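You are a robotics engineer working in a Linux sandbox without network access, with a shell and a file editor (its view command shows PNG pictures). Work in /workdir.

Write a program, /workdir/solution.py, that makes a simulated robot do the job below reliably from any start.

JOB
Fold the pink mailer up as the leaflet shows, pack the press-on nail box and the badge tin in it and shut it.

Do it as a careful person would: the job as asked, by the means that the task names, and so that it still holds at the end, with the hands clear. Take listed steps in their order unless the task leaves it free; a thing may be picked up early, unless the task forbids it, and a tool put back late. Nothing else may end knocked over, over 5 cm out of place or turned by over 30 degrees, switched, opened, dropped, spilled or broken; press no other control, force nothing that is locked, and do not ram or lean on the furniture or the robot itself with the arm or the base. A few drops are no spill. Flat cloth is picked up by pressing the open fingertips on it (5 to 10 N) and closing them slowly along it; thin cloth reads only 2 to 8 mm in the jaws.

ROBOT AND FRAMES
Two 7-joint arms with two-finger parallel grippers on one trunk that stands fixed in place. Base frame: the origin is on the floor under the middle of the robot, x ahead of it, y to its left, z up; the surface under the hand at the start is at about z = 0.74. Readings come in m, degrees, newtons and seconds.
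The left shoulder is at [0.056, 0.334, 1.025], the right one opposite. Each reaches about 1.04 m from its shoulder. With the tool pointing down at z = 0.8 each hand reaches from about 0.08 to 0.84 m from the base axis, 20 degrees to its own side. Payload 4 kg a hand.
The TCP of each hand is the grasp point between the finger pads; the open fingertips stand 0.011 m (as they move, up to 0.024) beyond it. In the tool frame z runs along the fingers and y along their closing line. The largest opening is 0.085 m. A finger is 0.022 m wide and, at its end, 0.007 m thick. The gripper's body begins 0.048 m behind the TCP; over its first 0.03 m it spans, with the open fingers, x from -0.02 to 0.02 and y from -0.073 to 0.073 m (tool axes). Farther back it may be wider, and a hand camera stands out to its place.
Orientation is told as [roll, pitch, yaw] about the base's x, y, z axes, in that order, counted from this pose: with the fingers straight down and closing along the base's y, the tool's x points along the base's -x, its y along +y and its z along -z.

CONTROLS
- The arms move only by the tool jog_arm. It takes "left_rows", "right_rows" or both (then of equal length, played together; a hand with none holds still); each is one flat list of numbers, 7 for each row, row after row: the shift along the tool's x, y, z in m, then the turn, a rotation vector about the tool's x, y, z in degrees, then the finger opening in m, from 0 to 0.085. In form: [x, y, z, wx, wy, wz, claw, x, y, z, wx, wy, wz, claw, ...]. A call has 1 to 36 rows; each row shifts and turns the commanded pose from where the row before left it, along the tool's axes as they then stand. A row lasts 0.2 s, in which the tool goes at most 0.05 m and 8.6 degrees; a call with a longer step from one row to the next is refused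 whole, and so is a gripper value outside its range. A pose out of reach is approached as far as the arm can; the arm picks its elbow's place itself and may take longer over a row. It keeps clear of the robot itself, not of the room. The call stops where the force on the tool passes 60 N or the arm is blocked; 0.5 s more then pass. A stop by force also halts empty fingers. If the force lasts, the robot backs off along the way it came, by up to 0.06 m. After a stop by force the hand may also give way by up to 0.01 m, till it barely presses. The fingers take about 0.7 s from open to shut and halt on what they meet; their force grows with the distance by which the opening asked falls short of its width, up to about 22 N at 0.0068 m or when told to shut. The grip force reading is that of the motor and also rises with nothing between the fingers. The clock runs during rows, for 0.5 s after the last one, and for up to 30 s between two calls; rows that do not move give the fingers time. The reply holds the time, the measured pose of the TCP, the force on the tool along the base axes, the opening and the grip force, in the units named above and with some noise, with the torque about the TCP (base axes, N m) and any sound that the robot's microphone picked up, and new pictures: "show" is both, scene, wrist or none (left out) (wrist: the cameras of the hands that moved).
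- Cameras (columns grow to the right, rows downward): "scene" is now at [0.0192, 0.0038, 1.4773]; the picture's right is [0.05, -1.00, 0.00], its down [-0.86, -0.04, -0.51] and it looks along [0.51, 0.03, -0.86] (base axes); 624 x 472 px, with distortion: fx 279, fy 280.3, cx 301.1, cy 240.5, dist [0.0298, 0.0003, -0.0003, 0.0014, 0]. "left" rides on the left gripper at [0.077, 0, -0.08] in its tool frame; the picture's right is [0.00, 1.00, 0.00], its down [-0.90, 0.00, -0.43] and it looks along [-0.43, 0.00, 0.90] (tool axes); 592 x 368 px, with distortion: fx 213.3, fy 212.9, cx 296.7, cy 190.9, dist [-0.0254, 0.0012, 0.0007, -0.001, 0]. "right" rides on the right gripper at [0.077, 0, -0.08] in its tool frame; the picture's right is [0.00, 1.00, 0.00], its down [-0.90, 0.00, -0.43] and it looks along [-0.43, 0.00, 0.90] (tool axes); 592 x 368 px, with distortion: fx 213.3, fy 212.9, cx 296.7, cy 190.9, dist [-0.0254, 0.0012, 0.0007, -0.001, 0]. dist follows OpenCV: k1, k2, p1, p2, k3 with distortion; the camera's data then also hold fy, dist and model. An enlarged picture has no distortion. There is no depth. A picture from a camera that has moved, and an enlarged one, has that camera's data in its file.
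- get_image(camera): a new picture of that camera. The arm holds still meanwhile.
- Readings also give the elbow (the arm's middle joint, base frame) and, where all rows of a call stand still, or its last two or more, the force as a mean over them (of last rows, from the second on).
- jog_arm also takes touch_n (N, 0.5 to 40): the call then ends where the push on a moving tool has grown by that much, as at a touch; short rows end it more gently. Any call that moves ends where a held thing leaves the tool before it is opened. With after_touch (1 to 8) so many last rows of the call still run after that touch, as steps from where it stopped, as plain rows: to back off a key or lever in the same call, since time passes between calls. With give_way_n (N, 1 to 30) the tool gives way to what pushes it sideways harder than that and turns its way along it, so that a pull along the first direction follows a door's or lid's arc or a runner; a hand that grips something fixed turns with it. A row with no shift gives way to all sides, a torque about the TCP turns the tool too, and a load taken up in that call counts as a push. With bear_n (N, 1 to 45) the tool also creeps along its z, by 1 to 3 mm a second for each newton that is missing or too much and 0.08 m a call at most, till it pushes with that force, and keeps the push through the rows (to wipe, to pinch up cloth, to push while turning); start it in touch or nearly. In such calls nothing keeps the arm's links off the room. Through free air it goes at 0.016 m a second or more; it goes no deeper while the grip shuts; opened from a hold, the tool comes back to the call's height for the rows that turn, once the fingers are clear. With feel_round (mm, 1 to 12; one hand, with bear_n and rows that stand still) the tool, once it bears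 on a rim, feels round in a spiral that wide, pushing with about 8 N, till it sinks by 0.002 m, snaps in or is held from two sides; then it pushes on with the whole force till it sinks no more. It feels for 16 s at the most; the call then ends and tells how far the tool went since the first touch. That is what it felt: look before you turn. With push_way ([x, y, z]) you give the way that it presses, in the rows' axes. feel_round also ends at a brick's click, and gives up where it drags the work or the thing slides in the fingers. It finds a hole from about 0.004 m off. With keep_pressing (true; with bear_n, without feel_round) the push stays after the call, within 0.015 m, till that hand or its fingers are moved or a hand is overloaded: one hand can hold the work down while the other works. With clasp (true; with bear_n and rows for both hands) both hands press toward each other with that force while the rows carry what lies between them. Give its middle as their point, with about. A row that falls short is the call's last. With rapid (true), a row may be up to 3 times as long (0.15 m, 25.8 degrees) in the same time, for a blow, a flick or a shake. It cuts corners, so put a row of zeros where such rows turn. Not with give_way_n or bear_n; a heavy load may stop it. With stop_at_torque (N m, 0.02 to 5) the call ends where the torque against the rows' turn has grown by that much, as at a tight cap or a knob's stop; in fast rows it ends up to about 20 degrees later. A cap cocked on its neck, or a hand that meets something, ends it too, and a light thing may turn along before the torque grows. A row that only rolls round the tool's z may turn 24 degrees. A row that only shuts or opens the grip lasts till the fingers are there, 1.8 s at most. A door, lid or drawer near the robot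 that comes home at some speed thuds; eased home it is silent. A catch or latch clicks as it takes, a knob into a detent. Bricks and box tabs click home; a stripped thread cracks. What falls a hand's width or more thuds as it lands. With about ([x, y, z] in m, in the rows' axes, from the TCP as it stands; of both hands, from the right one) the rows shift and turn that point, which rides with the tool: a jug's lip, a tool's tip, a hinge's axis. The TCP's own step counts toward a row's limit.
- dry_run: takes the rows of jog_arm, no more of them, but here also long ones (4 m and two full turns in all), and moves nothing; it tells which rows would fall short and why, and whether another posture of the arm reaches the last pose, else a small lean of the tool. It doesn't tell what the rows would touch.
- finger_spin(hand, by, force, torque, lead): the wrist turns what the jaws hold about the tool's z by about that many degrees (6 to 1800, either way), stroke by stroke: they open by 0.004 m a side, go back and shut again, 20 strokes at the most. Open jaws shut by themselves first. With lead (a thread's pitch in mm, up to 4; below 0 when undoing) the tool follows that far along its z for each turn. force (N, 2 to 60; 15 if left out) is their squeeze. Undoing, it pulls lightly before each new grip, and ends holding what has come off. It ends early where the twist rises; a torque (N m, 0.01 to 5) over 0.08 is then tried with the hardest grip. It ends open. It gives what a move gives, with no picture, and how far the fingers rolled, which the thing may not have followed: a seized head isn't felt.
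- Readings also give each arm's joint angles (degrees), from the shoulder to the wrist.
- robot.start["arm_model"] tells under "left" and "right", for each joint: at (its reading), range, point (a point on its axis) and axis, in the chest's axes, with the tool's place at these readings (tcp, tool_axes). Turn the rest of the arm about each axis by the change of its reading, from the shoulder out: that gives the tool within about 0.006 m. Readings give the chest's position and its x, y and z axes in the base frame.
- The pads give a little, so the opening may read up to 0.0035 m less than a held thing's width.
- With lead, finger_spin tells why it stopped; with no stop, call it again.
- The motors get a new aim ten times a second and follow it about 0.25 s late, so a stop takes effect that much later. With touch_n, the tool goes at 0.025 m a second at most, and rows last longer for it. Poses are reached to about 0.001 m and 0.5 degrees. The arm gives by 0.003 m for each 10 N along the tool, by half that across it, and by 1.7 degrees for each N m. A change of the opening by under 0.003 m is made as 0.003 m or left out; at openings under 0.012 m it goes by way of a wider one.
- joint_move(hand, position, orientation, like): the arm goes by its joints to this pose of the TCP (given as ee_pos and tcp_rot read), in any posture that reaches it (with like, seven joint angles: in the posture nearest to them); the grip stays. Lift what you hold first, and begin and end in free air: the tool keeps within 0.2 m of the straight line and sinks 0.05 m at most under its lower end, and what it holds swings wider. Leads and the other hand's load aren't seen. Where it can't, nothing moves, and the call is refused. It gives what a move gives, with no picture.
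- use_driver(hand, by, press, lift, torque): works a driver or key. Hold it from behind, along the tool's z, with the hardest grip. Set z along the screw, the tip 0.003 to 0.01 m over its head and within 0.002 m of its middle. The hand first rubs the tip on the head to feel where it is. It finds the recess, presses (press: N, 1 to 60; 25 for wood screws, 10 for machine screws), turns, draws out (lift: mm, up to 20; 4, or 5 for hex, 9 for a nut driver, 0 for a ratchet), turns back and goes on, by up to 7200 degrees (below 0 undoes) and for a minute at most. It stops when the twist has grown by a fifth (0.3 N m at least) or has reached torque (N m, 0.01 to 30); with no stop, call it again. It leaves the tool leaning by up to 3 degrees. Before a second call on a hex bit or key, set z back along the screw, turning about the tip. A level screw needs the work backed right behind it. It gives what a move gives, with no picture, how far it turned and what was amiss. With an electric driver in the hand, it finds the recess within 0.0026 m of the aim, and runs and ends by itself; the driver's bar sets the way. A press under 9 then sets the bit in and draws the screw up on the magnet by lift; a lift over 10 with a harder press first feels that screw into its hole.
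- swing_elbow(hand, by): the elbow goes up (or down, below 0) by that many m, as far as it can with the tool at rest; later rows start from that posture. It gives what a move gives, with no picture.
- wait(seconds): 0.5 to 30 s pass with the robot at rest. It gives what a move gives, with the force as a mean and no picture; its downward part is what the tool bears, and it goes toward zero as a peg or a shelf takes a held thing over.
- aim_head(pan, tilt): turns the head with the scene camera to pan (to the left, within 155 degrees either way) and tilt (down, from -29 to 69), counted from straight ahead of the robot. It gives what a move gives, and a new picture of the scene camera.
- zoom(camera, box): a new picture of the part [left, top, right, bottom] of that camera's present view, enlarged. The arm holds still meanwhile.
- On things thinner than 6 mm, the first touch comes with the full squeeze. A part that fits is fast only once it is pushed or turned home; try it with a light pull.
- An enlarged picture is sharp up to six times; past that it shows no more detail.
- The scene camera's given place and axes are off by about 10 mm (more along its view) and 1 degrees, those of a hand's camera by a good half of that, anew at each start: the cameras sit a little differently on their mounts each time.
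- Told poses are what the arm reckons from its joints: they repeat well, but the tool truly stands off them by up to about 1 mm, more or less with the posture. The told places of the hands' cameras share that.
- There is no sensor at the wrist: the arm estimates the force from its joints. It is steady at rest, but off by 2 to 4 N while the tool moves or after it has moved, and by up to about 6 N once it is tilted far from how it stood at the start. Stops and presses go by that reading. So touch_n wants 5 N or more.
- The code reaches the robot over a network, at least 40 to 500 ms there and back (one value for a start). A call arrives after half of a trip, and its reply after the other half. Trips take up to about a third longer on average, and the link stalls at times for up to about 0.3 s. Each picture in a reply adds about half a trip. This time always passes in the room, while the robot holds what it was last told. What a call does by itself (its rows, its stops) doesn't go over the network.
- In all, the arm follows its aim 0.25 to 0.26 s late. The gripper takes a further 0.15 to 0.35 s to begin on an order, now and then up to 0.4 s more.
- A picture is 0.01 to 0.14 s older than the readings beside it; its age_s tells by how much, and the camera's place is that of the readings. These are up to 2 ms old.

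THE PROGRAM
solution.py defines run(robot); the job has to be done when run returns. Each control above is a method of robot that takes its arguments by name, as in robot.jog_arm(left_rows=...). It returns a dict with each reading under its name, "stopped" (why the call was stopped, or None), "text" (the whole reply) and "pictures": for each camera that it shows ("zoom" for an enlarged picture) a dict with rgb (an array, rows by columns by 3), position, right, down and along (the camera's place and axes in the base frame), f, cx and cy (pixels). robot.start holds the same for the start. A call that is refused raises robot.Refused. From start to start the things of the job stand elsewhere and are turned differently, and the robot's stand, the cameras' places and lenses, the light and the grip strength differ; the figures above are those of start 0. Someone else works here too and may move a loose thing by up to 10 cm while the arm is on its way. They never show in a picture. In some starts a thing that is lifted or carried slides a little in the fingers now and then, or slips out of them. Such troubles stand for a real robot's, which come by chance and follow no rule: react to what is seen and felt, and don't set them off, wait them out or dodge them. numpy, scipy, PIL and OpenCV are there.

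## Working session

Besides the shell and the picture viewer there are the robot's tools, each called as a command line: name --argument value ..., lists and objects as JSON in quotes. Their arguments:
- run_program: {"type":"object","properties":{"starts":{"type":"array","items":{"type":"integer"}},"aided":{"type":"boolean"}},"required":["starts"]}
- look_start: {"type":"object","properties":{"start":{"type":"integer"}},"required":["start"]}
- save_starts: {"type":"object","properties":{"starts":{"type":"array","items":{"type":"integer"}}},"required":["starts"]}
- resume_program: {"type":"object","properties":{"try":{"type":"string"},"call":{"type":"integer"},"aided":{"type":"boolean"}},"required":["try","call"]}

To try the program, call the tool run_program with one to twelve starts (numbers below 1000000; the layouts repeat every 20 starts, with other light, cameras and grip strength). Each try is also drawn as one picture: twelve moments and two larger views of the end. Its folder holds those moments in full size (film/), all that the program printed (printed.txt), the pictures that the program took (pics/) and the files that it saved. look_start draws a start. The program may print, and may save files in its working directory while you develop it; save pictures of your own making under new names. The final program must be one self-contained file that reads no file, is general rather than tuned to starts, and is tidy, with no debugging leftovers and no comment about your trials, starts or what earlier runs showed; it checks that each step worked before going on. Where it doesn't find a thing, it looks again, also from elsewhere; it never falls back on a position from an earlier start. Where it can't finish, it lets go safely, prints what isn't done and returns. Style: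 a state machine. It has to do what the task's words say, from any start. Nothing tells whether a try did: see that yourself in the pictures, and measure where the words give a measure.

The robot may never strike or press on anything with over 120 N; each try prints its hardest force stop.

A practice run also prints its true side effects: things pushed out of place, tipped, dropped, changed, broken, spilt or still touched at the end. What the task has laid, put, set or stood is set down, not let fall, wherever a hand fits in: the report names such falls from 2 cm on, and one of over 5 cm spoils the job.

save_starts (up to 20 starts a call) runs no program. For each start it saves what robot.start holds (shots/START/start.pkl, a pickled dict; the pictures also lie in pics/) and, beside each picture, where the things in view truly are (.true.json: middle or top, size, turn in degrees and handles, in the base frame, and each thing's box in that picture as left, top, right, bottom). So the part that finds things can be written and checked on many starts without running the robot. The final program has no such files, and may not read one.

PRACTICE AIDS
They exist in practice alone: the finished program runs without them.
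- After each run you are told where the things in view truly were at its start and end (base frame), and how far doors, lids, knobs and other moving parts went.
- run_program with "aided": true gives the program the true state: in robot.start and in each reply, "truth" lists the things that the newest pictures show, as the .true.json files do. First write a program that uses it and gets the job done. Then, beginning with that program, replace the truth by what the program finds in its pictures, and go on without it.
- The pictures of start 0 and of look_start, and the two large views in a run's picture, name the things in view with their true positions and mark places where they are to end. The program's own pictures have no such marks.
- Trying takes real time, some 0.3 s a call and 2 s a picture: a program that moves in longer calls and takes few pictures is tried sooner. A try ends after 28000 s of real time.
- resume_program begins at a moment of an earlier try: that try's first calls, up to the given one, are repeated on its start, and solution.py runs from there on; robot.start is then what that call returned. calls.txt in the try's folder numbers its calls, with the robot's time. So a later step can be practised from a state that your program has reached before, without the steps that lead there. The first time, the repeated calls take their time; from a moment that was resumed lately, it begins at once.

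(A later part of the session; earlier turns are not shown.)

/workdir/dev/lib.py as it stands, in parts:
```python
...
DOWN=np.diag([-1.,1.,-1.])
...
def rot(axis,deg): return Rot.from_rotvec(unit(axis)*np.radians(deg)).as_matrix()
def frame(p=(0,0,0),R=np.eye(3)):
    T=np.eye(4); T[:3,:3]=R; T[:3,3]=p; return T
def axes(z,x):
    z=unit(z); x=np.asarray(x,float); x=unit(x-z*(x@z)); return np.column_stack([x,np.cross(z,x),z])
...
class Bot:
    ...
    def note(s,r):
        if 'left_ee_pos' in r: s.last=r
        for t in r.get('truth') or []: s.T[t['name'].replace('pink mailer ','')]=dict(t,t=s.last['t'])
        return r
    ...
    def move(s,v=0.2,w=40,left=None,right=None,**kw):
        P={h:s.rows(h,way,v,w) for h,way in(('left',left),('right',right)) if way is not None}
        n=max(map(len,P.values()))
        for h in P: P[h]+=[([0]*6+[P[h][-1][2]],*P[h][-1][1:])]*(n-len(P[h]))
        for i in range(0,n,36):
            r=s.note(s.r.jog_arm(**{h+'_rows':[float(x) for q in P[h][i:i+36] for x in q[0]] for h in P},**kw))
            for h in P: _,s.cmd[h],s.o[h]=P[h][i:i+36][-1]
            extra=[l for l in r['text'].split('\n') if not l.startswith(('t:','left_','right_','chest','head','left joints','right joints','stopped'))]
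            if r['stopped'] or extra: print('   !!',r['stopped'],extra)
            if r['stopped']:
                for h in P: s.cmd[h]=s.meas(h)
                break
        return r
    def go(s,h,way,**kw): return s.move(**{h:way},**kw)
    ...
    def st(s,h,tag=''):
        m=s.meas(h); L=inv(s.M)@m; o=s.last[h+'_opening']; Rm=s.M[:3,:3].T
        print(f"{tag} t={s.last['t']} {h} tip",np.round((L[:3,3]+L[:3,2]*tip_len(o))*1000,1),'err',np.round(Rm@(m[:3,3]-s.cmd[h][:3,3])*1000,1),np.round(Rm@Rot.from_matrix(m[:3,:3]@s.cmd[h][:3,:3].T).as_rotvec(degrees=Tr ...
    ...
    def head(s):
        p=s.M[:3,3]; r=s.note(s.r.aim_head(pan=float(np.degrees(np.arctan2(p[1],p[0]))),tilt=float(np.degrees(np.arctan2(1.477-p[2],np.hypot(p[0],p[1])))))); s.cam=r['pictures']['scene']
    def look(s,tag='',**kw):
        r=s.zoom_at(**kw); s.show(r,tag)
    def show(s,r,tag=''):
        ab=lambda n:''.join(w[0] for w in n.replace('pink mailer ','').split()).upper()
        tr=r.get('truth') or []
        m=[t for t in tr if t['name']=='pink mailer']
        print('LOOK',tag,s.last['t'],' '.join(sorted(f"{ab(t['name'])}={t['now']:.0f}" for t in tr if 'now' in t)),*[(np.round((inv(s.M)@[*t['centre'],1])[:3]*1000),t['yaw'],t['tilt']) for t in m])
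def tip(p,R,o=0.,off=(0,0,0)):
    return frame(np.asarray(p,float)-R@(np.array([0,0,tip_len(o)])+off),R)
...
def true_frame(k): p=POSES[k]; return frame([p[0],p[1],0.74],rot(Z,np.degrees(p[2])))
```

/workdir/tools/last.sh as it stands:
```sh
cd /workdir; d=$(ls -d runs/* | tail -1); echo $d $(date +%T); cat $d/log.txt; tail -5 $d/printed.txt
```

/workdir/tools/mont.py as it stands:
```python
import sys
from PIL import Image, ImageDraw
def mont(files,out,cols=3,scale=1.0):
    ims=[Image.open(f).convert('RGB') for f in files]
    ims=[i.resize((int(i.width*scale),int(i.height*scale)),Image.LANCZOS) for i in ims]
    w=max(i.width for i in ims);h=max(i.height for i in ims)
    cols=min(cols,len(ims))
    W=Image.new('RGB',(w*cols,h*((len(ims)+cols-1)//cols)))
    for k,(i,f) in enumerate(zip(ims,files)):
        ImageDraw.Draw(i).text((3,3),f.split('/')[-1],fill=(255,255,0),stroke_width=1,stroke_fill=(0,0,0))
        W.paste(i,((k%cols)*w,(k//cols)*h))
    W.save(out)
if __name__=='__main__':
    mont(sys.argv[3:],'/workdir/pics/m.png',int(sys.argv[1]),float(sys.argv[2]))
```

```bash
cd /workdir; . tools/last.sh; python3 tools/mont.py 3 0.8 $(ls $d/pics/*.png | tail -7 | sed 5d)
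```

```text
runs/005_start8 23:49:45
 t=8.8 right tip [54.6 20.2  4.8] err [0.8 0.2 1.4] [0.2 0.1 0.1] F [0.9 0.2 3.4] o 0.0
 t=8.8 left tip [ -50.4 -126.2    0.5] err [-0.4 -0.6  0.2] [-0.1  0.  -0.3] F [ 0.2 -2.1  0.5] o 0.0
0.059 t=10.3 left tip [ -49.5 -122.4    1.1] err [ 0.5 -0.9  0.8] [-0.  -0.1 -0.2] F [-1.6 -1.9  0.6] o 0.0
0.058 t=11.4 left tip [ -49.4 -121.1    0.9] err [ 0.6 -0.6  0.6] [ 0.   0.  -0.3] F [-1.5 -1.9  0.3] o 0.0
0.057 t=12.4 left tip [ -49.4 -120.     1.1] err [ 0.6 -0.5  0.8] [-0.1  0.  -0.3] F [-2.4 -3.3  1.1] o 0.0
0.0565 t=13.5 left tip [ -49.2 -119.7    1. ] err [ 0.8 -0.6  0.7] [-0.1  0.  -0.3] F [-2.1 -2.9  0.5] o 0.0
10 t=15.4 left tip [ -50.2 -118.4   11.1] err [-0.2 -0.3  1. ] [-0.  -0.1 -0.3] F [-0.3 -1.4  0. ] o 0.0
LOOK 10 15.4 BW=-0 FW=0 L=0 LFE=0 LOW=0 LWT=-0 RBE=0 RFE=0 RIW=-0 RLW=0 ROW=0 RWT=-0 (array([-0.,  1.,  1.]), -80.0, 0)
30 t=17.8 left tip [ -49.6 -111.7   29.4] err [ 0.4 -0.3  0.8] [-0.  -0.1 -0.2] F [-1.6 -0.7  1.1] o 0.0
LOOK 30 17.8 BW=-0 FW=0 L=0 LFE=0 LOW=0 LWT=-0 RBE=0 RFE=0 RIW=-0 RLW=0 ROW=0 RWT=-0 (array([-0.,  1.,  1.]), -80.0, 0)
50 t=20.2 left tip [-49.8 -99.3  44.9] err [ 0.2 -0.5  1.3] [ 0.  -0.1  0.1] F [-0.4 -0.8  0.9] o 0.0
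LOOK 50 20.2 BW=-0 FW=0 L=0 LFE=0 LOW=0 LWT=-0 RBE=0 RFE=0 RIW=-0 RLW=0 ROW=0 RWT=-0 (array([-0.,  1.,  1.]), -80.0, 0)
LOOK rel 24.2 BW=-0 FW=0 L=0 LFE=0 LOW=-0 LWT=-0 RBE=0 RFE=0 RIW=-0 RLW=0 ROW=0 RWT=-0 (array([-0.,  1.,  1.]), -80.0, 0)
LOOK rel+10 24.2 BW=0 FW=0 L=0 LFE=0 LOW=-0 LWT=-0 RBE=0 RFE=0 RIW=-0 RLW=0 ROW=0 RWT=-0 (array([-0.,  1.,  1.]), -80.0, 0)
LOOK  24.2 BW=0 FW=0 L=0 LFE=0 LOW=-0 LWT=-0 RBE=0 RFE=0 RIW=-0 RLW=0 ROW=0 RWT=-0 (array([-0.,  1.,  1.]), -80.0, 0)
LOOK  24.2 BW=0 FW=0 L=0 LFE=0 LOW=-0 LWT=-0 RBE=0 RFE=0 RIW=-0 RLW=0 ROW=0 RWT=-0 (array([-0.,  1.,  1.]), -80.0, 0)
```

View /workdir/pics/m.png

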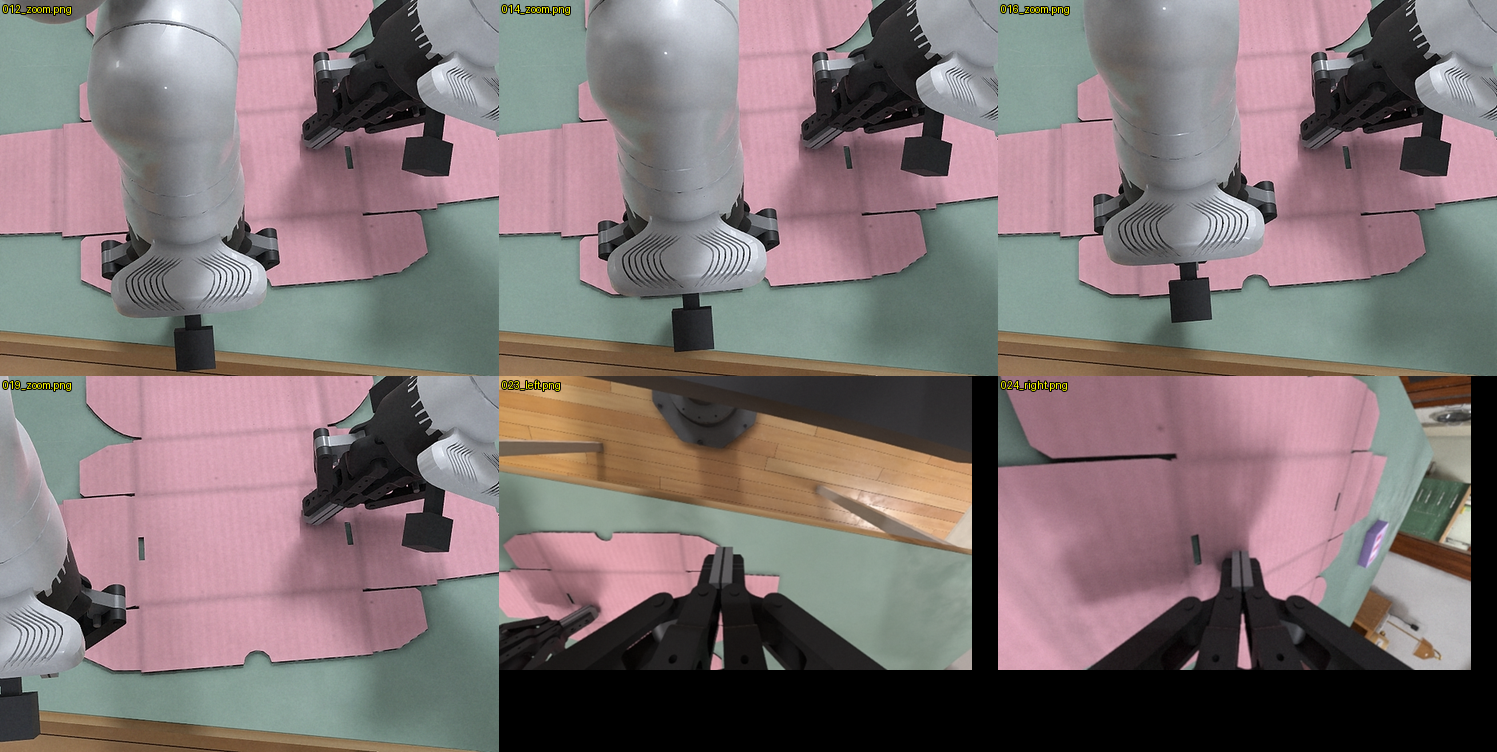

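```bash
cd /workdir; cat > dev/e3.py <<'E'
def run(robot):
    b=Bot(robot); 
    b.move(left=[(frame([0.45,0.3,0.95],DOWN),0.)],right=[(frame([0.45,-0.3,0.95],DOWN),0.)])
    b.M=true_frame(8); b.head()
    Rr=rot(Y,30)@axes(-Z,X); Rl=axes(-Z,-Y)
    off=np.array([0.011,0,0])*np.sign(-Rr[2,0])
    e=lambda a,r,u=-0.03:tip([u,-0.0515-r*np.cos(np.radians(a)),-0.0005+r*np.sin(np.radians(a))],Rl,off=(-0.011,0,0))
    b.move(right=[tip([-0.03,0.03,0.02],Rr,off=off)],left=[frame([0,0,0.02])@e(0,0.063)],v=0.15)
    b.move(right=[tip([-0.03,0.03,0.001],Rr,off=off)],left=[e(0,0.063)],v=0.05); b.st('right'); b.st('left')
    b.move(right=[tip([-0.03,0.03,-0.004],Rr,off=off)],left=[e(0,0.057)],v=0.03); b.st('right'); b.st('left')
    for r in(0.056,0.055,0.054):
        b.go('left',[e(0,r)],v=0.01); b.st('left',str(r))
    for a0,a1 in((0,4),(4,10),(10,30),(30,50)):
        b.go('left',[e(a,0.054) for a in np.linspace(a0,a1,4)[1:]]); b.st('left',str(a1)); b.show(b.note(robot.zoom(camera='right',box=[330,130,592,330])))
    b.go('left',[e(50,0.07),e(50,0.1,-0.1)],v=0.1); b.look('rel',p=(0,-0.03,0.02),half=0.2)
    robot.wait(seconds=3)
    b.show(robot.get_image(camera='right'))
E
cat dev/lib.py dev/e3.py > solution.py
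```

```text
(no output)
```

run_program --starts '[8]' --aided true

```text
start 8: the program ran to its end; ended at 29 s after 20 calls; force stops 0; side effects: none; picture: runs/006_start8/film.png
truly, at the start (base frame, m): pink mailer middle [0.43, 0.044, 0.741], turned -79.0 degrees; press-on nail box middle [0.503, 0.353, 0.749], turned 23.0 degrees; pink mailer inside top [0.434, 0.045, 0.743], turned -79.0 degrees; badge tin middle [0.524, -0.273, 0.749], turned -112.0 degrees; pink mailer left back ear middle [0.488, 0.169, 0.741], turned to 0.0 degrees (shut 90.0, open 0.0); pink mailer left inner wall middle [0.396, 0.227, 0.741], turned to -0.0 degrees (shut 90.0, open 0.0); pink mailer left wall top middle [0.402, 0.196, 0.741], turned to -0.0 degrees (shut 90.0, open 0.0); pink mailer left lid wing middle [0.569, 0.175, 0.741], turned to 0.0 degrees (shut 90.0, open 0.0); pink mailer left outer wall middle [0.408, 0.164, 0.741], turned to -0.0 degrees (shut 90.0, open 0.0); pink mailer back wall middle [0.51, 0.059, 0.741], turned to -0.0 degrees (shut 90.0, open 0.0); pink mailer left front ear middle [0.332, 0.14, 0.741], turned to -0.0 degrees (shut 90.0, open 0.0); pink mailer right inner wall middle [0.465, -0.139, 0.741], turned to -0.0 degrees (shut 90.0, open 0.0); pink mailer right wall top middle [0.459, -0.108, 0.741], turned to -0.0 degrees (shut 90.0, open 0.0); pink mailer lid middle [0.587, 0.073, 0.741], turned to -0.0 degrees (shut 90.0, open 0.0); pink mailer right outer wall middle [0.453, -0.077, 0.741], turned to -0.0 degrees (shut 90.0, open 0.0); pink mailer right front ear middle [0.373, -0.081, 0.741], turned to -0.0 degrees (shut 90.0, open 0.0)
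truly, at the end (base frame, m): pink mailer middle [0.435, 0.045, 0.742], turned -80.0 degrees; press-on nail box middle [0.503, 0.353, 0.749], turned 23.0 degrees; pink mailer inside top [0.439, 0.045, 0.743], turned -80.0 degrees; badge tin middle [0.524, -0.273, 0.749], turned -112.0 degrees; pink mailer back wall middle [0.515, 0.059, 0.742], turned to -0.0 degrees (shut 90.0, open 0.0); pink mailer front wall middle [0.356, 0.031, 0.742], turned to -0.0 degrees (shut 90.0, open 0.0); pink mailer right outer wall middle [0.457, -0.076, 0.742], turned to 0.0 degrees (shut 90.0, open 0.0); pink mailer left front ear middle [0.338, 0.141, 0.742], turned to 0.0 degrees (shut 90.0, open 0.0); pink mailer right back ear middle [0.533, -0.052, 0.742], turned to 0.0 degrees (shut 90.0, open 0.0); pink mailer right front ear middle [0.377, -0.08, 0.742], turned to 0.0 degrees (shut 90.0, open 0.0); pink mailer right wall top middle [0.463, -0.108, 0.742], turned to -0.0 degrees (shut 90.0, open 0.0); pink mailer left outer wall middle [0.414, 0.165, 0.742], turned to -0.0 degrees (shut 90.0, open 0.0); pink mailer lid middle [0.592, 0.073, 0.741], turned to 0.0 degrees (shut 90.0, open 0.0); pink mailer left back ear middle [0.493, 0.169, 0.742], turned to 0.0 degrees (shut 90.0, open 0.0); pink mailer right inner wall middle [0.468, -0.139, 0.742], turned to -0.0 degrees (shut 90.0, open 0.0); pink mailer right lid wing middle [0.611, -0.028, 0.742], turned to 0.0 degrees (shut 90.0, open 0.0)
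truly, parts that move: pink mailer left back ear turns from 90 (shut) to 0 (open) degrees: 0 at the start, 0 to 0 on the way, 0 at the end; pink mailer left inner wall turns from 90 (shut) to 0 (open) degrees: -0 at the start, -0 to -0 on the way, -0 at the end; pink mailer left wall top turns from 90 (shut) to 0 (open) degrees: -0 at the start, -0 to -0 on the way, -0 at the end; pink mailer left lid wing turns from 90 (shut) to 0 (open) degrees: 0 at the start, 0 to 0 on the way, 0 at the end; pink mailer left outer wall turns from 90 (shut) to 0 (open) degrees: -0 at the start, -0 to -0 on the way, -0 at the end; pink mailer back wall turns from 90 (shut) to 0 (open) degrees: -0 at the start, -0 to -0 on the way, -0 at the end; pink mailer left front ear turns from 90 (shut) to 0 (open) degrees: -0 at the start, -0 to -0 on the way, 0 at the end; pink mailer right inner wall turns from 90 (shut) to 0 (open) degrees: -0 at the start, -0 to -0 on the way, -0 at the end
```

```bash
cd /workdir; . tools/last.sh; python3 tools/mont.py 3 0.8 $(ls $d/pics/*.png | tail -6)
```

```text
runs/006_start8 23:51:14
   !! None ['right hand out of reach, approached as far as the arm can: row 13 (row 13: joint 7 at its end (1 is at the shoulder); short by 0.025 m and 6.0 degrees)']
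 t=9.3 right tip [11.  19.7 27.5] err [ 49.3 -11.5  21.6] [ -3.6  -2.8 -12.8] F [1.6 1.  0.4] o 0.0
 t=9.3 left tip [ -29.9 -126.    -0.2] err [ 0.1 -0.4  0.3] [-0.2 -0.2 -0.2] F [ 0.9 -1.2  3. ] o 0.0
 t=10.6 right tip [11.8 19.8 22.3] err [ 50.2 -11.5  21.4] [ -3.6  -2.8 -12.8] F [1.3 0.2 0.8] o 0.0
 t=10.6 left tip [ -29.5 -120.1   -0.3] err [ 0.4 -0.5  0.2] [-0.2 -0.2 -0.2] F [-1.  -2.9  4.4] o 0.0
0.056 t=11.7 left tip [ -29.4 -118.4   -0.5] err [ 0.4  0.2 -0. ] [-0.2 -0.3 -0.2] F [-0.3 -2.8  3.6] o 0.0
0.055 t=12.7 left tip [ -29.3 -117.9   -0.3] err [ 0.6 -0.3  0.2] [-0.2 -0.2 -0.2] F [-0.8 -2.9  4.1] o 0.0
0.054 t=13.8 left tip [ -29.4 -117.1   -0.5] err [ 0.5 -0.5 -0. ] [-0.2 -0.3 -0.2] F [-0.4 -2.9  4.4] o 0.0
4 t=15.3 left tip [ -29.8 -115.8    3.5] err [0.1 0.6 0.2] [-0.1 -0.2 -0.2] F [-0.7 -0.4  0.4] o 0.0
LOOK  15.3 BW=-0 FW=-0 L=0 LBE=0 LFE=0 LOW=-0 RBE=0 RFE=0 RIW=-0 RLW=0 ROW=0 RWT=-0 (array([-0.,  5.,  2.]), -80.0, 0)
10 t=17.3 left tip [ -29.4 -115.5    8.8] err [ 0.5  0.2 -0.1] [-0.2 -0.3 -0.2] F [ 0.5 -0.9  0.4] o 0.0
LOOK  17.3 BW=-0 FW=-0 L=0 LBE=0 LFE=0 LOW=-0 RBE=0 RFE=0 RIW=-0 RLW=0 ROW=0 RWT=-0 (array([-0.,  5.,  2.]), -80.0, 0)
30 t=19.3 left tip [ -29.6 -108.6   26.5] err [ 0.3  0.7 -0. ] [-0.2 -0.2 -0.2] F [-1.2 -1.5  1.3] o 0.0
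LOOK  19.3 BW=-0 FW=-0 L=0 LBE=0 LFE=0 LOW=-0 RBE=0 RFE=0 RIW=-0 RLW=0 ROW=0 RWT=-0 (array([-0.,  5.,  2.]), -80.0, 0)
50 t=21.3 left tip [-29.5 -96.8  40.6] err [ 0.4  0.5 -0.3] [-0.2 -0.3 -0.2] F [-0.6 -2.5  0.5] o 0.0
LOOK  21.3 BW=-0 FW=-0 L=0 LBE=0 LFE=0 LOW=-0 RBE=0 RFE=0 RIW=-0 RLW=0 ROW=0 RWT=-0 (array([-0.,  5.,  2.]), -80.0, 0)
LOOK rel 23.7 BW=-0 FW=-0 L=0 LBE=0 LFE=0 LOW=-0 RBE=0 RFE=0 RIW=-0 RLW=0 ROW=0 RWT=-0 (array([-0.,  5.,  2.]), -80.0, 0)
LOOK  23.7 BW=-0 FW=-0 L=0 LBE=0 LFE=0 LOW=-0 RBE=0 RFE=0 RIW=-0 RLW=0 ROW=0 RWT=-0 (array([-0.,  5.,  2.]), -80.0, 0)
```

View /workdir/pics/m.png

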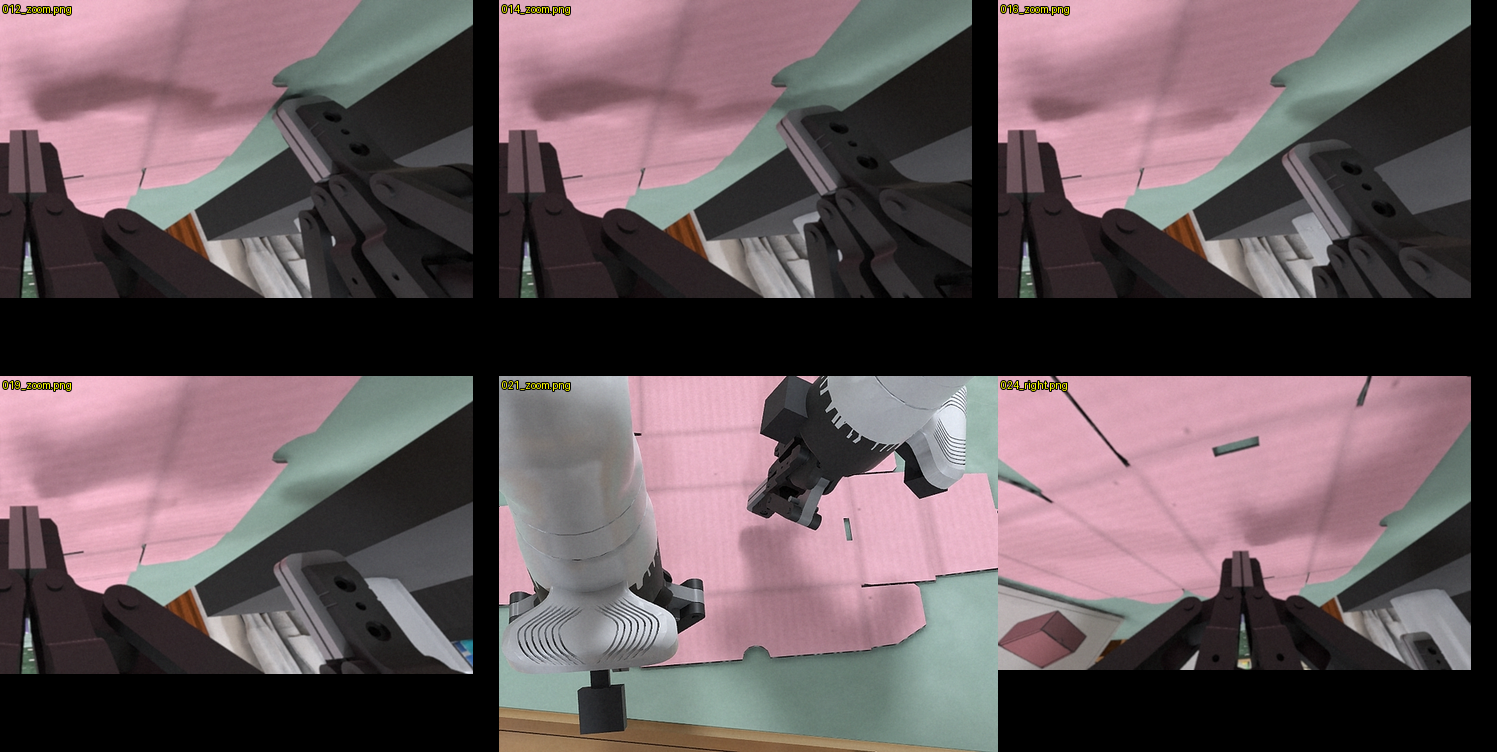

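```bash
cd /workdir; sed -i "s/            if r\['stopped'\]:/            if r['stopped'] or 'out of reach' in r['text']:/" dev/lib.py; sed -i 's/Rr=rot(Y,30)@axes(-Z,X)/Rr=rot(Y,35)@axes(-Z,-X)/; s/box=\[330,130,592,330\]/box=[0,130,300,330]/' dev/e3.py; cat dev/lib.py dev/e3.py > solution.py; MUJOCO_GL=osmesa python3 -c "
import mujoco
m=mujoco.MjModel.from_xml_string('<mujoco/>'); r=mujoco.Renderer(m)" 2>&1 | tail -1;  MUJOCO_GL=egl python3 -c "
import mujoco
m=mujoco.MjModel.from_xml_string('<mujoco/>'); r=mujoco.Renderer(m)" 2>&1 | tail -1; which gcc cc g++; python3 -c "import numba"
```

```text
AttributeError: 'NoneType' object has no attribute 'glGetError'
AttributeError: 'NoneType' object has no attribute 'eglQueryString'which: no gcc in (/usr/local/sbin:/usr/local/bin:/usr/sbin:/usr/bin:/sbin:/bin)
which: no cc in (/usr/local/sbin:/usr/local/bin:/usr/sbin:/usr/bin:/sbin:/bin)
which: no g++ in (/usr/local/sbin:/usr/local/bin:/usr/sbin:/usr/bin:/sbin:/bin)
Traceback (most recent call last):
  File "<string>", line 1, in <module>
    import numba
ModuleNotFoundError: No module named 'numba'
```

run_program --starts '[8]' --aided true

```text
start 8: the program ran to its end; ended at 28 s after 20 calls; force stops 0; side effects: order box is still touched; picture: runs/007_start8/film.png
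truly, at the start (base frame, m): pink mailer middle [0.43, 0.044, 0.741], turned -79.0 degrees; press-on nail box middle [0.503, 0.353, 0.749], turned 23.0 degrees; pink mailer inside top [0.434, 0.045, 0.743], turned -79.0 degrees; badge tin middle [0.524, -0.273, 0.749], turned -112.0 degrees; pink mailer left back ear middle [0.488, 0.169, 0.741], turned to 0.0 degrees (shut 90.0, open 0.0); pink mailer left inner wall middle [0.396, 0.227, 0.741], turned to -0.0 degrees (shut 90.0, open 0.0); pink mailer left wall top middle [0.402, 0.196, 0.741], turned to -0.0 degrees (shut 90.0, open 0.0); pink mailer left lid wing middle [0.569, 0.175, 0.741], turned to 0.0 degrees (shut 90.0, open 0.0); pink mailer left outer wall middle [0.408, 0.164, 0.741], turned to -0.0 degrees (shut 90.0, open 0.0); pink mailer back wall middle [0.51, 0.059, 0.741], turned to -0.0 degrees (shut 90.0, open 0.0); pink mailer left front ear middle [0.332, 0.14, 0.741], turned to -0.0 degrees (shut 90.0, open 0.0); pink mailer right inner wall middle [0.465, -0.139, 0.741], turned to -0.0 degrees (shut 90.0, open 0.0); pink mailer right wall top middle [0.459, -0.108, 0.741], turned to -0.0 degrees (shut 90.0, open 0.0); pink mailer lid middle [0.587, 0.073, 0.741], turned to -0.0 degrees (shut 90.0, open 0.0); pink mailer right outer wall middle [0.453, -0.077, 0.741], turned to -0.0 degrees (shut 90.0, open 0.0); pink mailer right front ear middle [0.373, -0.081, 0.741], turned to -0.0 degrees (shut 90.0, open 0.0)
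truly, at the end (base frame, m): pink mailer middle [0.432, 0.045, 0.741], turned -80.0 degrees; press-on nail box middle [0.503, 0.353, 0.749], turned 23.0 degrees; pink mailer inside top [0.436, 0.045, 0.743], turned -80.0 degrees; badge tin middle [0.524, -0.273, 0.749], turned -112.0 degrees; pink mailer back wall middle [0.512, 0.059, 0.741], turned to 0.0 degrees (shut 90.0, open 0.0); pink mailer left back ear middle [0.49, 0.17, 0.742], turned to 0.0 degrees (shut 90.0, open 0.0); pink mailer left outer wall middle [0.41, 0.165, 0.742], turned to 0.0 degrees (shut 90.0, open 0.0); pink mailer left front ear middle [0.334, 0.141, 0.742], turned to 0.0 degrees (shut 90.0, open 0.0); pink mailer front wall middle [0.353, 0.03, 0.742], turned to 1.2 degrees (shut 90.0, open 0.0); pink mailer lid middle [0.589, 0.074, 0.741], turned to -0.0 degrees (shut 90.0, open 0.0); pink mailer left wall top middle [0.404, 0.197, 0.742], turned to -0.0 degrees (shut 90.0, open 0.0); pink mailer right back ear middle [0.53, -0.052, 0.742], turned to 0.0 degrees (shut 90.0, open 0.0); pink mailer right outer wall middle [0.454, -0.076, 0.742], turned to 0.0 degrees (shut 90.0, open 0.0); pink mailer left lid wing middle [0.571, 0.175, 0.742], turned to 0.0 degrees (shut 90.0, open 0.0); pink mailer left inner wall middle [0.399, 0.228, 0.742], turned to -0.0 degrees (shut 90.0, open 0.0); pink mailer right front ear middle [0.375, -0.08, 0.742], turned to 0.0 degrees (shut 90.0, open 0.0)
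truly, parts that move: pink mailer left back ear turns from 90 (shut) to 0 (open) degrees: 0 at the start, 0 to 0 on the way, 0 at the end; pink mailer left inner wall turns from 90 (shut) to 0 (open) degrees: -0 at the start, -0 to -0 on the way, -0 at the end; pink mailer left wall top turns from 90 (shut) to 0 (open) degrees: -0 at the start, -0 to -0 on the way, -0 at the end; pink mailer left lid wing turns from 90 (shut) to 0 (open) degrees: 0 at the start, 0 to 0 on the way, 0 at the end; pink mailer left outer wall turns from 90 (shut) to 0 (open) degrees: -0 at the start, -0 to -0 on the way, 0 at the end; pink mailer back wall turns from 90 (shut) to 0 (open) degrees: -0 at the start, -0 to -0 on the way, 0 at the end; pink mailer left front ear turns from 90 (shut) to 0 (open) degrees: -0 at the start, -0 to -0 on the way, 0 at the end; pink mailer right inner wall turns from 90 (shut) to 0 (open) degrees: -0 at the start, -0 to -0 on the way, -0 at the end
```

```bash
cd /workdir; . tools/last.sh; python3 tools/mont.py 3 0.8 $(ls $d/pics/*.png | tail -6)
```

```text
runs/007_start8 23:52:59
 t=8.7 right tip [-38.5  30.2   8.8] err [0.4 0.3 1.5] [-0.2 -0.2 -0.1] F [0.7 0.6 2. ] o 0.0
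 t=8.7 left tip [ -29.5 -125.8   -0.3] err [ 0.6 -0.4  0.2] [ 0.2  0.1 -0. ] F [-0.7 -0.8  3.2] o 0.0
 t=9.9 right tip [-38.5  30.3   8.5] err [0.5 0.3 6.2] [0.  0.  0.1] F [ 2.7 -1.8 11.2] o 0.0
 t=9.9 left tip [ -30.2 -120.6   -0.4] err [-0.1 -1.1  0.1] [ 0.   0.2 -0.1] F [-2.3 -3.8  4.5] o 0.0
0.056 t=11.0 left tip [ -30.2 -120.6   -0.4] err [-0.1 -2.1  0.1] [ 0.   0.2 -0.2] F [-1.9 -5.3  4.6] o 0.0
0.055 t=12.1 left tip [ -30.1 -120.3   -0.4] err [-0.  -2.8  0.1] [-0.1  0.2 -0.2] F [-1.7 -6.5  4.6] o 0.0
0.054 t=13.1 left tip [ -30.2 -119.8   -0.5] err [-0.  -3.2 -0. ] [-0.1  0.3 -0.2] F [-1.9 -6.7  4.2] o 0.0
4 t=14.6 left tip [ -30.6 -118.4    1.4] err [-0.5 -2.  -1.9] [-0.1  0.4 -0.1] F [-2.2 -5.2  0.7] o 0.0
LOOK  14.6 BW=0 FW=2 L=0 LBE=0 LFE=0 LIW=-0 LLW=0 LOW=0 LWT=-0 RBE=0 RFE=0 ROW=0 (array([-1.,  2.,  1.]), -80.0, 0)
10 t=16.7 left tip [ -29.8 -115.6    9.3] err [0.3 0.  0.4] [ 0.2  0.2 -0. ] F [-1.4 -1.1  1.5] o 0.0
LOOK  16.7 BW=0 FW=1 L=-0 LBE=0 LFE=0 LIW=-0 LLW=0 LOW=0 LWT=-0 RBE=0 RFE=0 ROW=0 (array([-1.,  2.,  1.]), -80.0, 0)
30 t=18.7 left tip [ -29.4 -109.5   26.6] err [ 0.6 -0.3  0.1] [ 0.2  0.1 -0. ] F [-0.  -1.7  0.3] o 0.0
LOOK  18.7 BW=0 FW=1 L=-0 LBE=0 LFE=0 LIW=-0 LLW=0 LOW=0 LWT=-0 RBE=0 RFE=0 ROW=0 (array([-1.,  2.,  1.]), -80.0, 0)
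50 t=20.7 left tip [-29.9 -97.3  40.9] err [ 0.2 -0.2 -0. ] [ 0.2  0.2 -0. ] F [-0.9 -1.4  0.7] o 0.0
LOOK  20.7 BW=0 FW=1 L=-0 LBE=0 LFE=0 LIW=-0 LLW=0 LOW=0 LWT=-0 RBE=0 RFE=0 ROW=0 (array([-1.,  2.,  1.]), -80.0, 0)
LOOK rel 23.1 BW=0 FW=1 L=-0 LBE=0 LFE=0 LIW=-0 LLW=0 LOW=0 LWT=-0 RBE=0 RFE=0 ROW=0 (array([-1.,  2.,  1.]), -80.0, 0)
LOOK  23.1 BW=0 FW=1 L=-0 LBE=0 LFE=0 LIW=-0 LLW=0 LOW=0 LWT=-0 RBE=0 RFE=0 ROW=0 (array([-1.,  2.,  1.]), -80.0, 0)
```

View /workdir/pics/m.png

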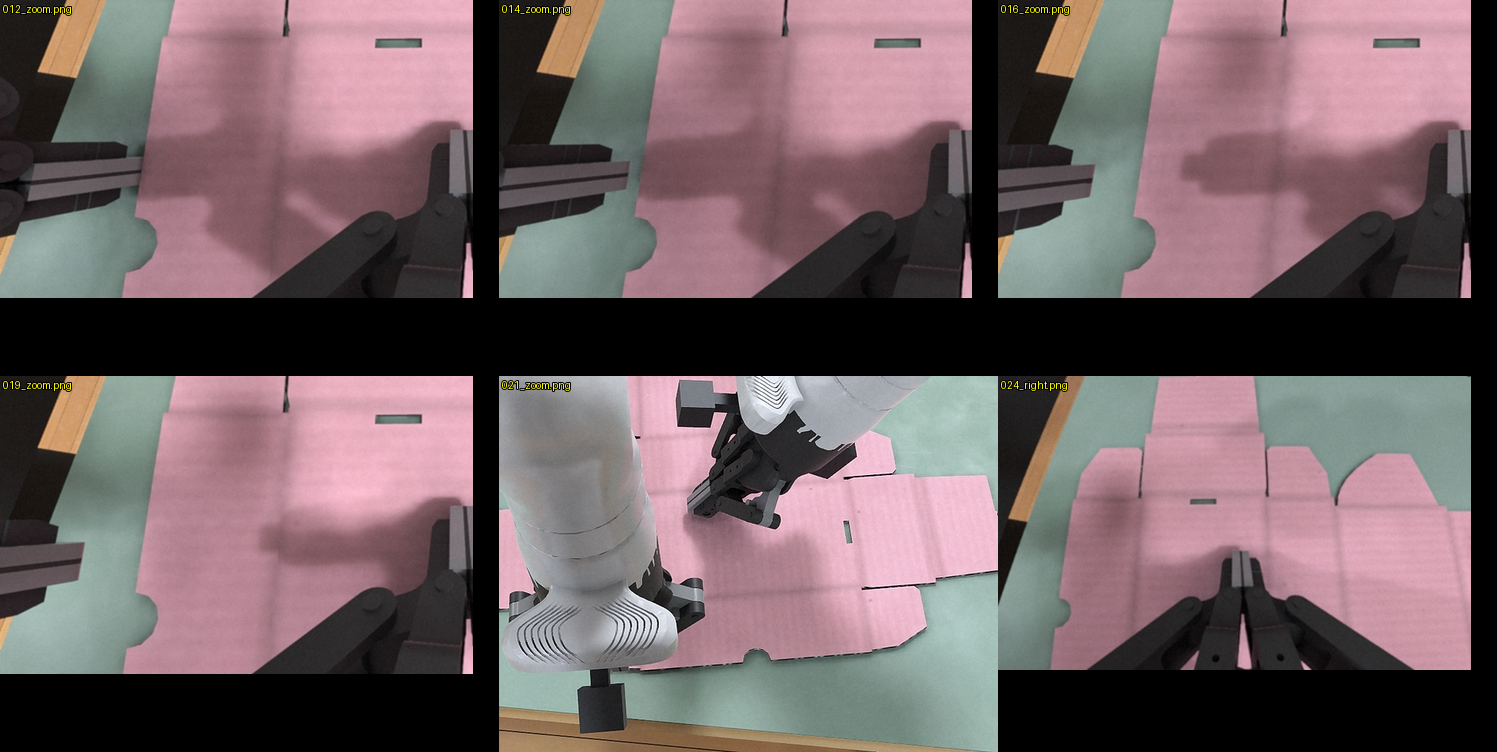

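```bash
cd /workdir; cat > dev/e4.py <<'E'
def run(robot):
    b=Bot(robot); 
    b.move(left=[(frame([0.45,0.3,0.95],DOWN),0.)],right=[(frame([0.45,-0.3,0.95],DOWN),0.)])
    b.M=true_frame(8); b.head()
    Rr=rot(Y,35)@axes(-Z,-X); Rl=axes(-Z,-Y)
    off=np.array([0.011,0,0])*np.sign(-Rr[2,0])
    pic=lambda t:b.show(b.note(robot.zoom(camera='right',box=[0,60,440,330])),t)
    e=lambda a,r,u=-0.03:tip([u,-0.0515-r*np.cos(np.radians(a)),-0.0005+r*np.sin(np.radians(a))],Rl,off=(-0.011,0,0))
    b.move(right=[tip([-0.03,0.0,0.02],Rr,off=off)],left=[frame([0,0,0.02])@e(0,0.063)],v=0.15)
    b.move(right=[tip([-0.03,0.0,-0.007],Rr,off=off)],left=[e(0,0.063)],v=0.05); b.st('right'); b.st('left')
    b.go('left',[e(0,0.051)],v=0.03); b.st('left'); b.st('right')
    b.go('left',[e(a,0.051) for a in (5,10,15,20,25,30)]); b.st('left'); b.st('right'); pic('30')
    b.go('left',[e(30,0.07)],v=0.1); pic('rel')
    Rl=axes(-Z,-Y)
    s=lambda a,r:tip([-0.093-r*np.cos(np.radians(a)),-0.024,-0.0005+r*np.sin(np.radians(a))],Rl,off=(0,-0.007,0))
    b.go('left',[e(50,0.12),frame([0,0,0.08])@s(0,0.128)]);b.go('left',[s(0,0.128)],v=0.1)
    b.go('left',[s(0,0.116)],v=0.03); b.st('left'); b.st('right')
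    b.go('left',[s(a,0.116) for a in (3,6,10,15,20)]); b.st('left'); b.st('right'); pic('20')
    b.go('left',[s(20,0.135)],v=0.1); pic('rel')
    robot.wait(seconds=3); pic('rel+3')
E
cat dev/lib.py dev/e4.py > solution.py
```

```text
(no output)
```

run_program --starts '[8]' --aided true

```text
start 8: the program ran to its end; ended at 29 s after 18 calls; force stops 0; side effects: order box is still touched; picture: runs/008_start8/film.png
truly, at the start (base frame, m): pink mailer middle [0.43, 0.044, 0.741], turned -79.0 degrees; press-on nail box middle [0.503, 0.353, 0.749], turned 23.0 degrees; pink mailer inside top [0.434, 0.045, 0.743], turned -79.0 degrees; badge tin middle [0.524, -0.273, 0.749], turned -112.0 degrees; pink mailer left back ear middle [0.488, 0.169, 0.741], turned to 0.0 degrees (shut 90.0, open 0.0); pink mailer left inner wall middle [0.396, 0.227, 0.741], turned to -0.0 degrees (shut 90.0, open 0.0); pink mailer left wall top middle [0.402, 0.196, 0.741], turned to -0.0 degrees (shut 90.0, open 0.0); pink mailer left lid wing middle [0.569, 0.175, 0.741], turned to 0.0 degrees (shut 90.0, open 0.0); pink mailer left outer wall middle [0.408, 0.164, 0.741], turned to -0.0 degrees (shut 90.0, open 0.0); pink mailer back wall middle [0.51, 0.059, 0.741], turned to -0.0 degrees (shut 90.0, open 0.0); pink mailer left front ear middle [0.332, 0.14, 0.741], turned to -0.0 degrees (shut 90.0, open 0.0); pink mailer right inner wall middle [0.465, -0.139, 0.741], turned to -0.0 degrees (shut 90.0, open 0.0); pink mailer right wall top middle [0.459, -0.108, 0.741], turned to -0.0 degrees (shut 90.0, open 0.0); pink mailer lid middle [0.587, 0.073, 0.741], turned to -0.0 degrees (shut 90.0, open 0.0); pink mailer right outer wall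 middle [0.453, -0.077, 0.741], turned to -0.0 degrees (shut 90.0, open 0.0); pink mailer right front ear middle [0.373, -0.081, 0.741], turned to -0.0 degrees (shut 90.0, open 0.0)
truly, at the end (base frame, m): pink mailer middle [0.434, 0.044, 0.741], turned -79.0 degrees; press-on nail box middle [0.503, 0.353, 0.749], turned 23.0 degrees; pink mailer inside top [0.438, 0.045, 0.743], turned -79.0 degrees; badge tin middle [0.524, -0.273, 0.749], turned -112.0 degrees; pink mailer left inner wall middle [0.4, 0.227, 0.742], turned to 0.2 degrees (shut 90.0, open 0.0); pink mailer front wall middle [0.355, 0.029, 0.742], turned to 0.4 degrees (shut 90.0, open 0.0); pink mailer back wall middle [0.513, 0.059, 0.741], turned to 0.0 degrees (shut 90.0, open 0.0); pink mailer left outer wall middle [0.411, 0.164, 0.742], turned to 0.4 degrees (shut 90.0, open 0.0); pink mailer left wall top middle [0.405, 0.196, 0.742], turned to 0.0 degrees (shut 90.0, open 0.0); pink mailer left front ear middle [0.336, 0.14, 0.742], turned to 0.0 degrees (shut 90.0, open 0.0); pink mailer left back ear middle [0.491, 0.169, 0.742], turned to 0.0 degrees (shut 90.0, open 0.0); pink mailer right outer wall middle [0.457, -0.076, 0.742], turned to 0.0 degrees (shut 90.0, open 0.0); pink mailer right front ear middle [0.377, -0.081, 0.742], turned to 0.0 degrees (shut 90.0, open 0.0); pink mailer right back ear middle [0.532, -0.052, 0.742], turned to 0.0 degrees (shut 90.0, open 0.0); pink mailer lid middle [0.591, 0.073, 0.741], turned to -0.0 degrees (shut 90.0, open 0.0); pink mailer left lid wing middle [0.572, 0.175, 0.742], turned to 0.0 degrees (shut 90.0, open 0.0)
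truly, parts that move: pink mailer left back ear turns from 90 (shut) to 0 (open) degrees: 0 at the start, 0 to 0 on the way, 0 at the end; pink mailer left inner wall turns from 90 (shut) to 0 (open) degrees: -0 at the start, -0 to 10 on the way, 0.2 at the end; pink mailer left wall top turns from 90 (shut) to 0 (open) degrees: -0 at the start, -0 to 10.6 on the way, 0 at the end; pink mailer left lid wing turns from 90 (shut) to 0 (open) degrees: 0 at the start, 0 to 0 on the way, 0 at the end; pink mailer left outer wall turns from 90 (shut) to 0 (open) degrees: -0 at the start, -0 to 9 on the way, 0.4 at the end; pink mailer back wall turns from 90 (shut) to 0 (open) degrees: -0 at the start, -0 to -0 on the way, 0 at the end; pink mailer left front ear turns from 90 (shut) to 0 (open) degrees: -0 at the start, -0 to -0 on the way, 0 at the end; pink mailer right inner wall turns from 90 (shut) to 0 (open) degrees: -0 at the start, -0 to -0 on the way, -0 at the end
```

```bash
cd /workdir; . tools/last.sh; python3 tools/mont.py 3 0.8 $(ls $d/pics/*.png | tail -5)
```

```text
runs/008_start8 23:54:50
 t=8.7 right tip [-39.1   0.5   8.5] err [-0.   0.6  9.1] [0.1 0.1 0.3] F [ 4.1 -2.9 17. ] o 0.0
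 t=8.7 left tip [ -29.7 -126.5   -0.3] err [ 0.3 -0.9  0.2] [-0.1  0.  -0. ] F [-0.7 -2.3  2.4] o 0.0
 t=10.2 left tip [ -30.  -118.    -0.3] err [ 0.  -4.3  0.2] [-0.5  0.  -0.2] F [-1.2 -9.1  5.5] o 0.0
 t=10.2 right tip [-39.1   2.7   8.4] err [-0.1  2.5  9. ] [0.4 0.2 0.1] F [ 3.1  0.3 15.8] o 0.0
 t=12.2 left tip [ -30.1 -106.    24.9] err [-0.1  0.7 -0.1] [ 0.  0. -0.] F [-0.8 -0.7  1. ] o 0.0
 t=12.2 right tip [-39.2   3.2   8.4] err [-0.1  3.   9. ] [0.5 0.3 0. ] F [ 2.   1.3 15. ] o 0.0
LOOK 30 12.2 BW=0 FW=0 L=0 LBE=0 LFE=0 LIW=-0 LLW=0 LOW=0 LWT=-0 RBE=0 RFE=0 ROW=0 (array([-0.,  4.,  1.]), -80.0, 0)
LOOK rel 13.9 BW=0 FW=0 L=-0 LBE=0 LFE=0 LIW=-0 LLW=0 LOW=0 LWT=-0 RBE=0 RFE=0 ROW=0 (array([-0.,  4.,  1.]), -80.0, 0)
 t=19.9 left tip [-220.2  -23.6   -0.5] err [-3.9  0.4 -0. ] [-0.   0.6  0.2] F [-8.9  0.   4. ] o 0.0
 t=19.9 right tip [-39.2   3.2   8.4] err [-0.1  3.   9. ] [0.5 0.3 0.1] F [ 2.2  0.7 15.3] o 0.0
 t=21.8 left tip [-210.9  -24.6   38.5] err [-1.7 -0.5 -0.7] [-0.2  0.3 -0. ] F [-5.4 -2.7  2.2] o 0.0
 t=21.8 right tip [-38.5   3.    8.5] err [0.6 2.9 9.1] [0.4 0.2 0.1] F [ 3.1  0.7 15.9] o 0.0
LOOK 20 21.8 BW=0 FW=0 L=-0 LBE=0 LFE=0 LIW=10 LLW=0 LOW=9 LWT=11 RBE=0 RFE=0 ROW=0 (array([1., 4., 1.]), -79.0, 0)
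LOOK rel 23.4 BW=0 FW=0 L=-0 LBE=0 LFE=0 LIW=0 LLW=0 LOW=0 LWT=0 RBE=0 RFE=0 ROW=0 (array([1., 4., 1.]), -79.0, 0)
LOOK rel+3 23.4 BW=0 FW=0 L=-0 LBE=0 LFE=0 LIW=0 LLW=0 LOW=0 LWT=0 RBE=0 RFE=0 ROW=0 (array([1., 4., 1.]), -79.0, 0)
```

View /workdir/pics/m.png

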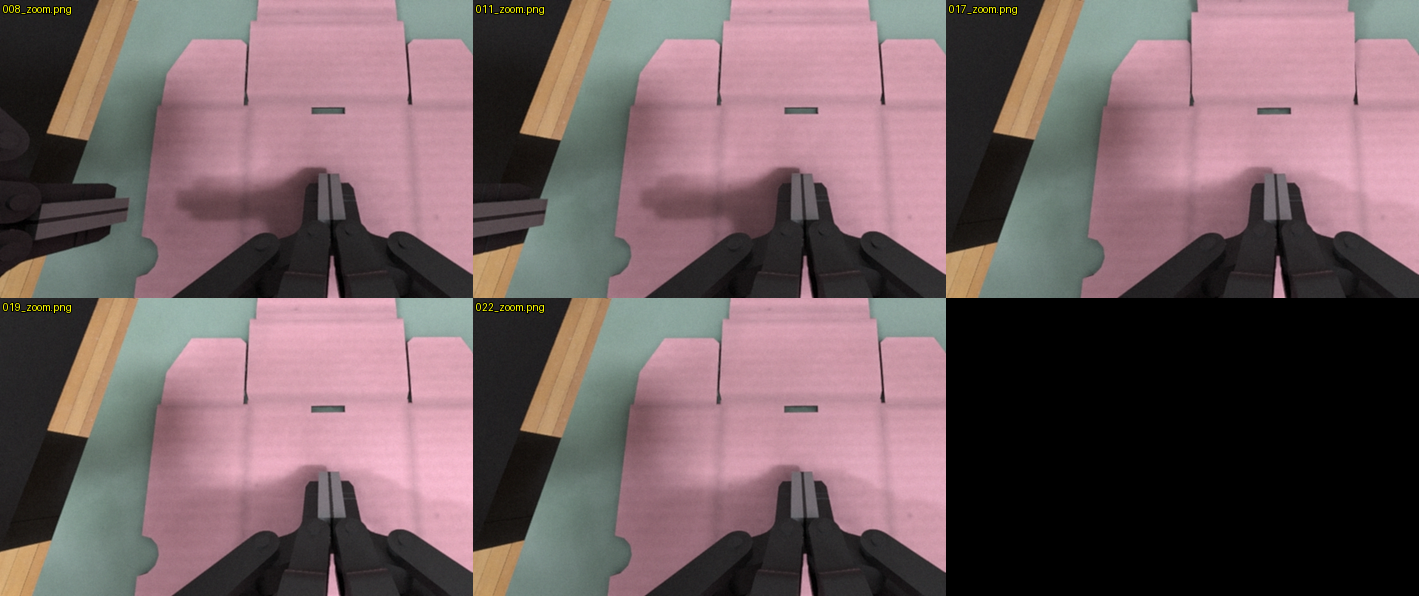

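```bash
cd /workdir; cat > dev/e5.py <<'E'
def run(robot):
    b=Bot(robot); 
    b.move(left=[(frame([0.45,0.3,0.95],DOWN),0.)],right=[(frame([0.45,-0.3,0.95],DOWN),0.)])
    b.M=true_frame(8); b.head()
    Rr=rot(Y,40)@axes(-Z,-X); Rl=axes(-Z,-X)
    off=np.array([0.011,0,0])*np.sign(-Rr[2,0])
    pic=lambda t:b.show(b.note(robot.zoom(camera='right',box=[0,20,440,290])),t)
    e=lambda a,r,u=-0.035:tip([u,-0.0515-r*np.cos(np.radians(a)),-0.0005+r*np.sin(np.radians(a))],Rl,off=(0,0.007,0))
    b.move(right=[tip([-0.025,0.0,0.02],Rr,off=off)],left=[frame([0,0,0.02])@e(0,0.063)],v=0.15)
    b.move(right=[tip([-0.025,0.0,-0.012],Rr,off=off)],left=[e(0,0.063)],v=0.05); b.st('right'); b.st('left')
    b.go('left',[e(0,0.052)],v=0.03); b.st('left'); b.st('right')
    a0=0
    for a in (5,10,20,30,45):
        b.go('left',[e((a+a0)/2,0.052),e(a,0.052)]); b.st('left'); pic(str(a)); a0=a
        if a>=10 and b.T['front wall']['now']<3: break
    b.go('left',[e(a,0.07)],v=0.1); pic('rel')
    b.go('left',[e(50,0.14)])
    Rl=axes(-Z,-Y)
    s=lambda a,r:tip([-0.093-r*np.cos(np.radians(a)),-0.024,-0.0005+r*np.sin(np.radians(a))],Rl,off=(0,-0.007,0))
    b.go('left',[frame([0,0,0.1])@s(0,0.128)]);b.go('left',[s(0,0.128)],v=0.1)
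    b.go('left',[s(0,0.116)],v=0.03); b.st('left')
    for way in (((3,.116),(6,.116),(10,.116)),((15,.114),(20,.111)),((25,.108),(30,.104)),((35,.1),(40,.095)),((45,.09),(50,.085))):
        b.go('left',[s(*q) for q in way]); b.st('left'); pic(str(way[-1]))
    b.go('left',[s(60,0.13)],v=0.1); pic('rel')
    robot.wait(seconds=5); pic('rel+5')
E
cat dev/lib.py dev/e5.py > solution.py
```

```text
(no output)
```

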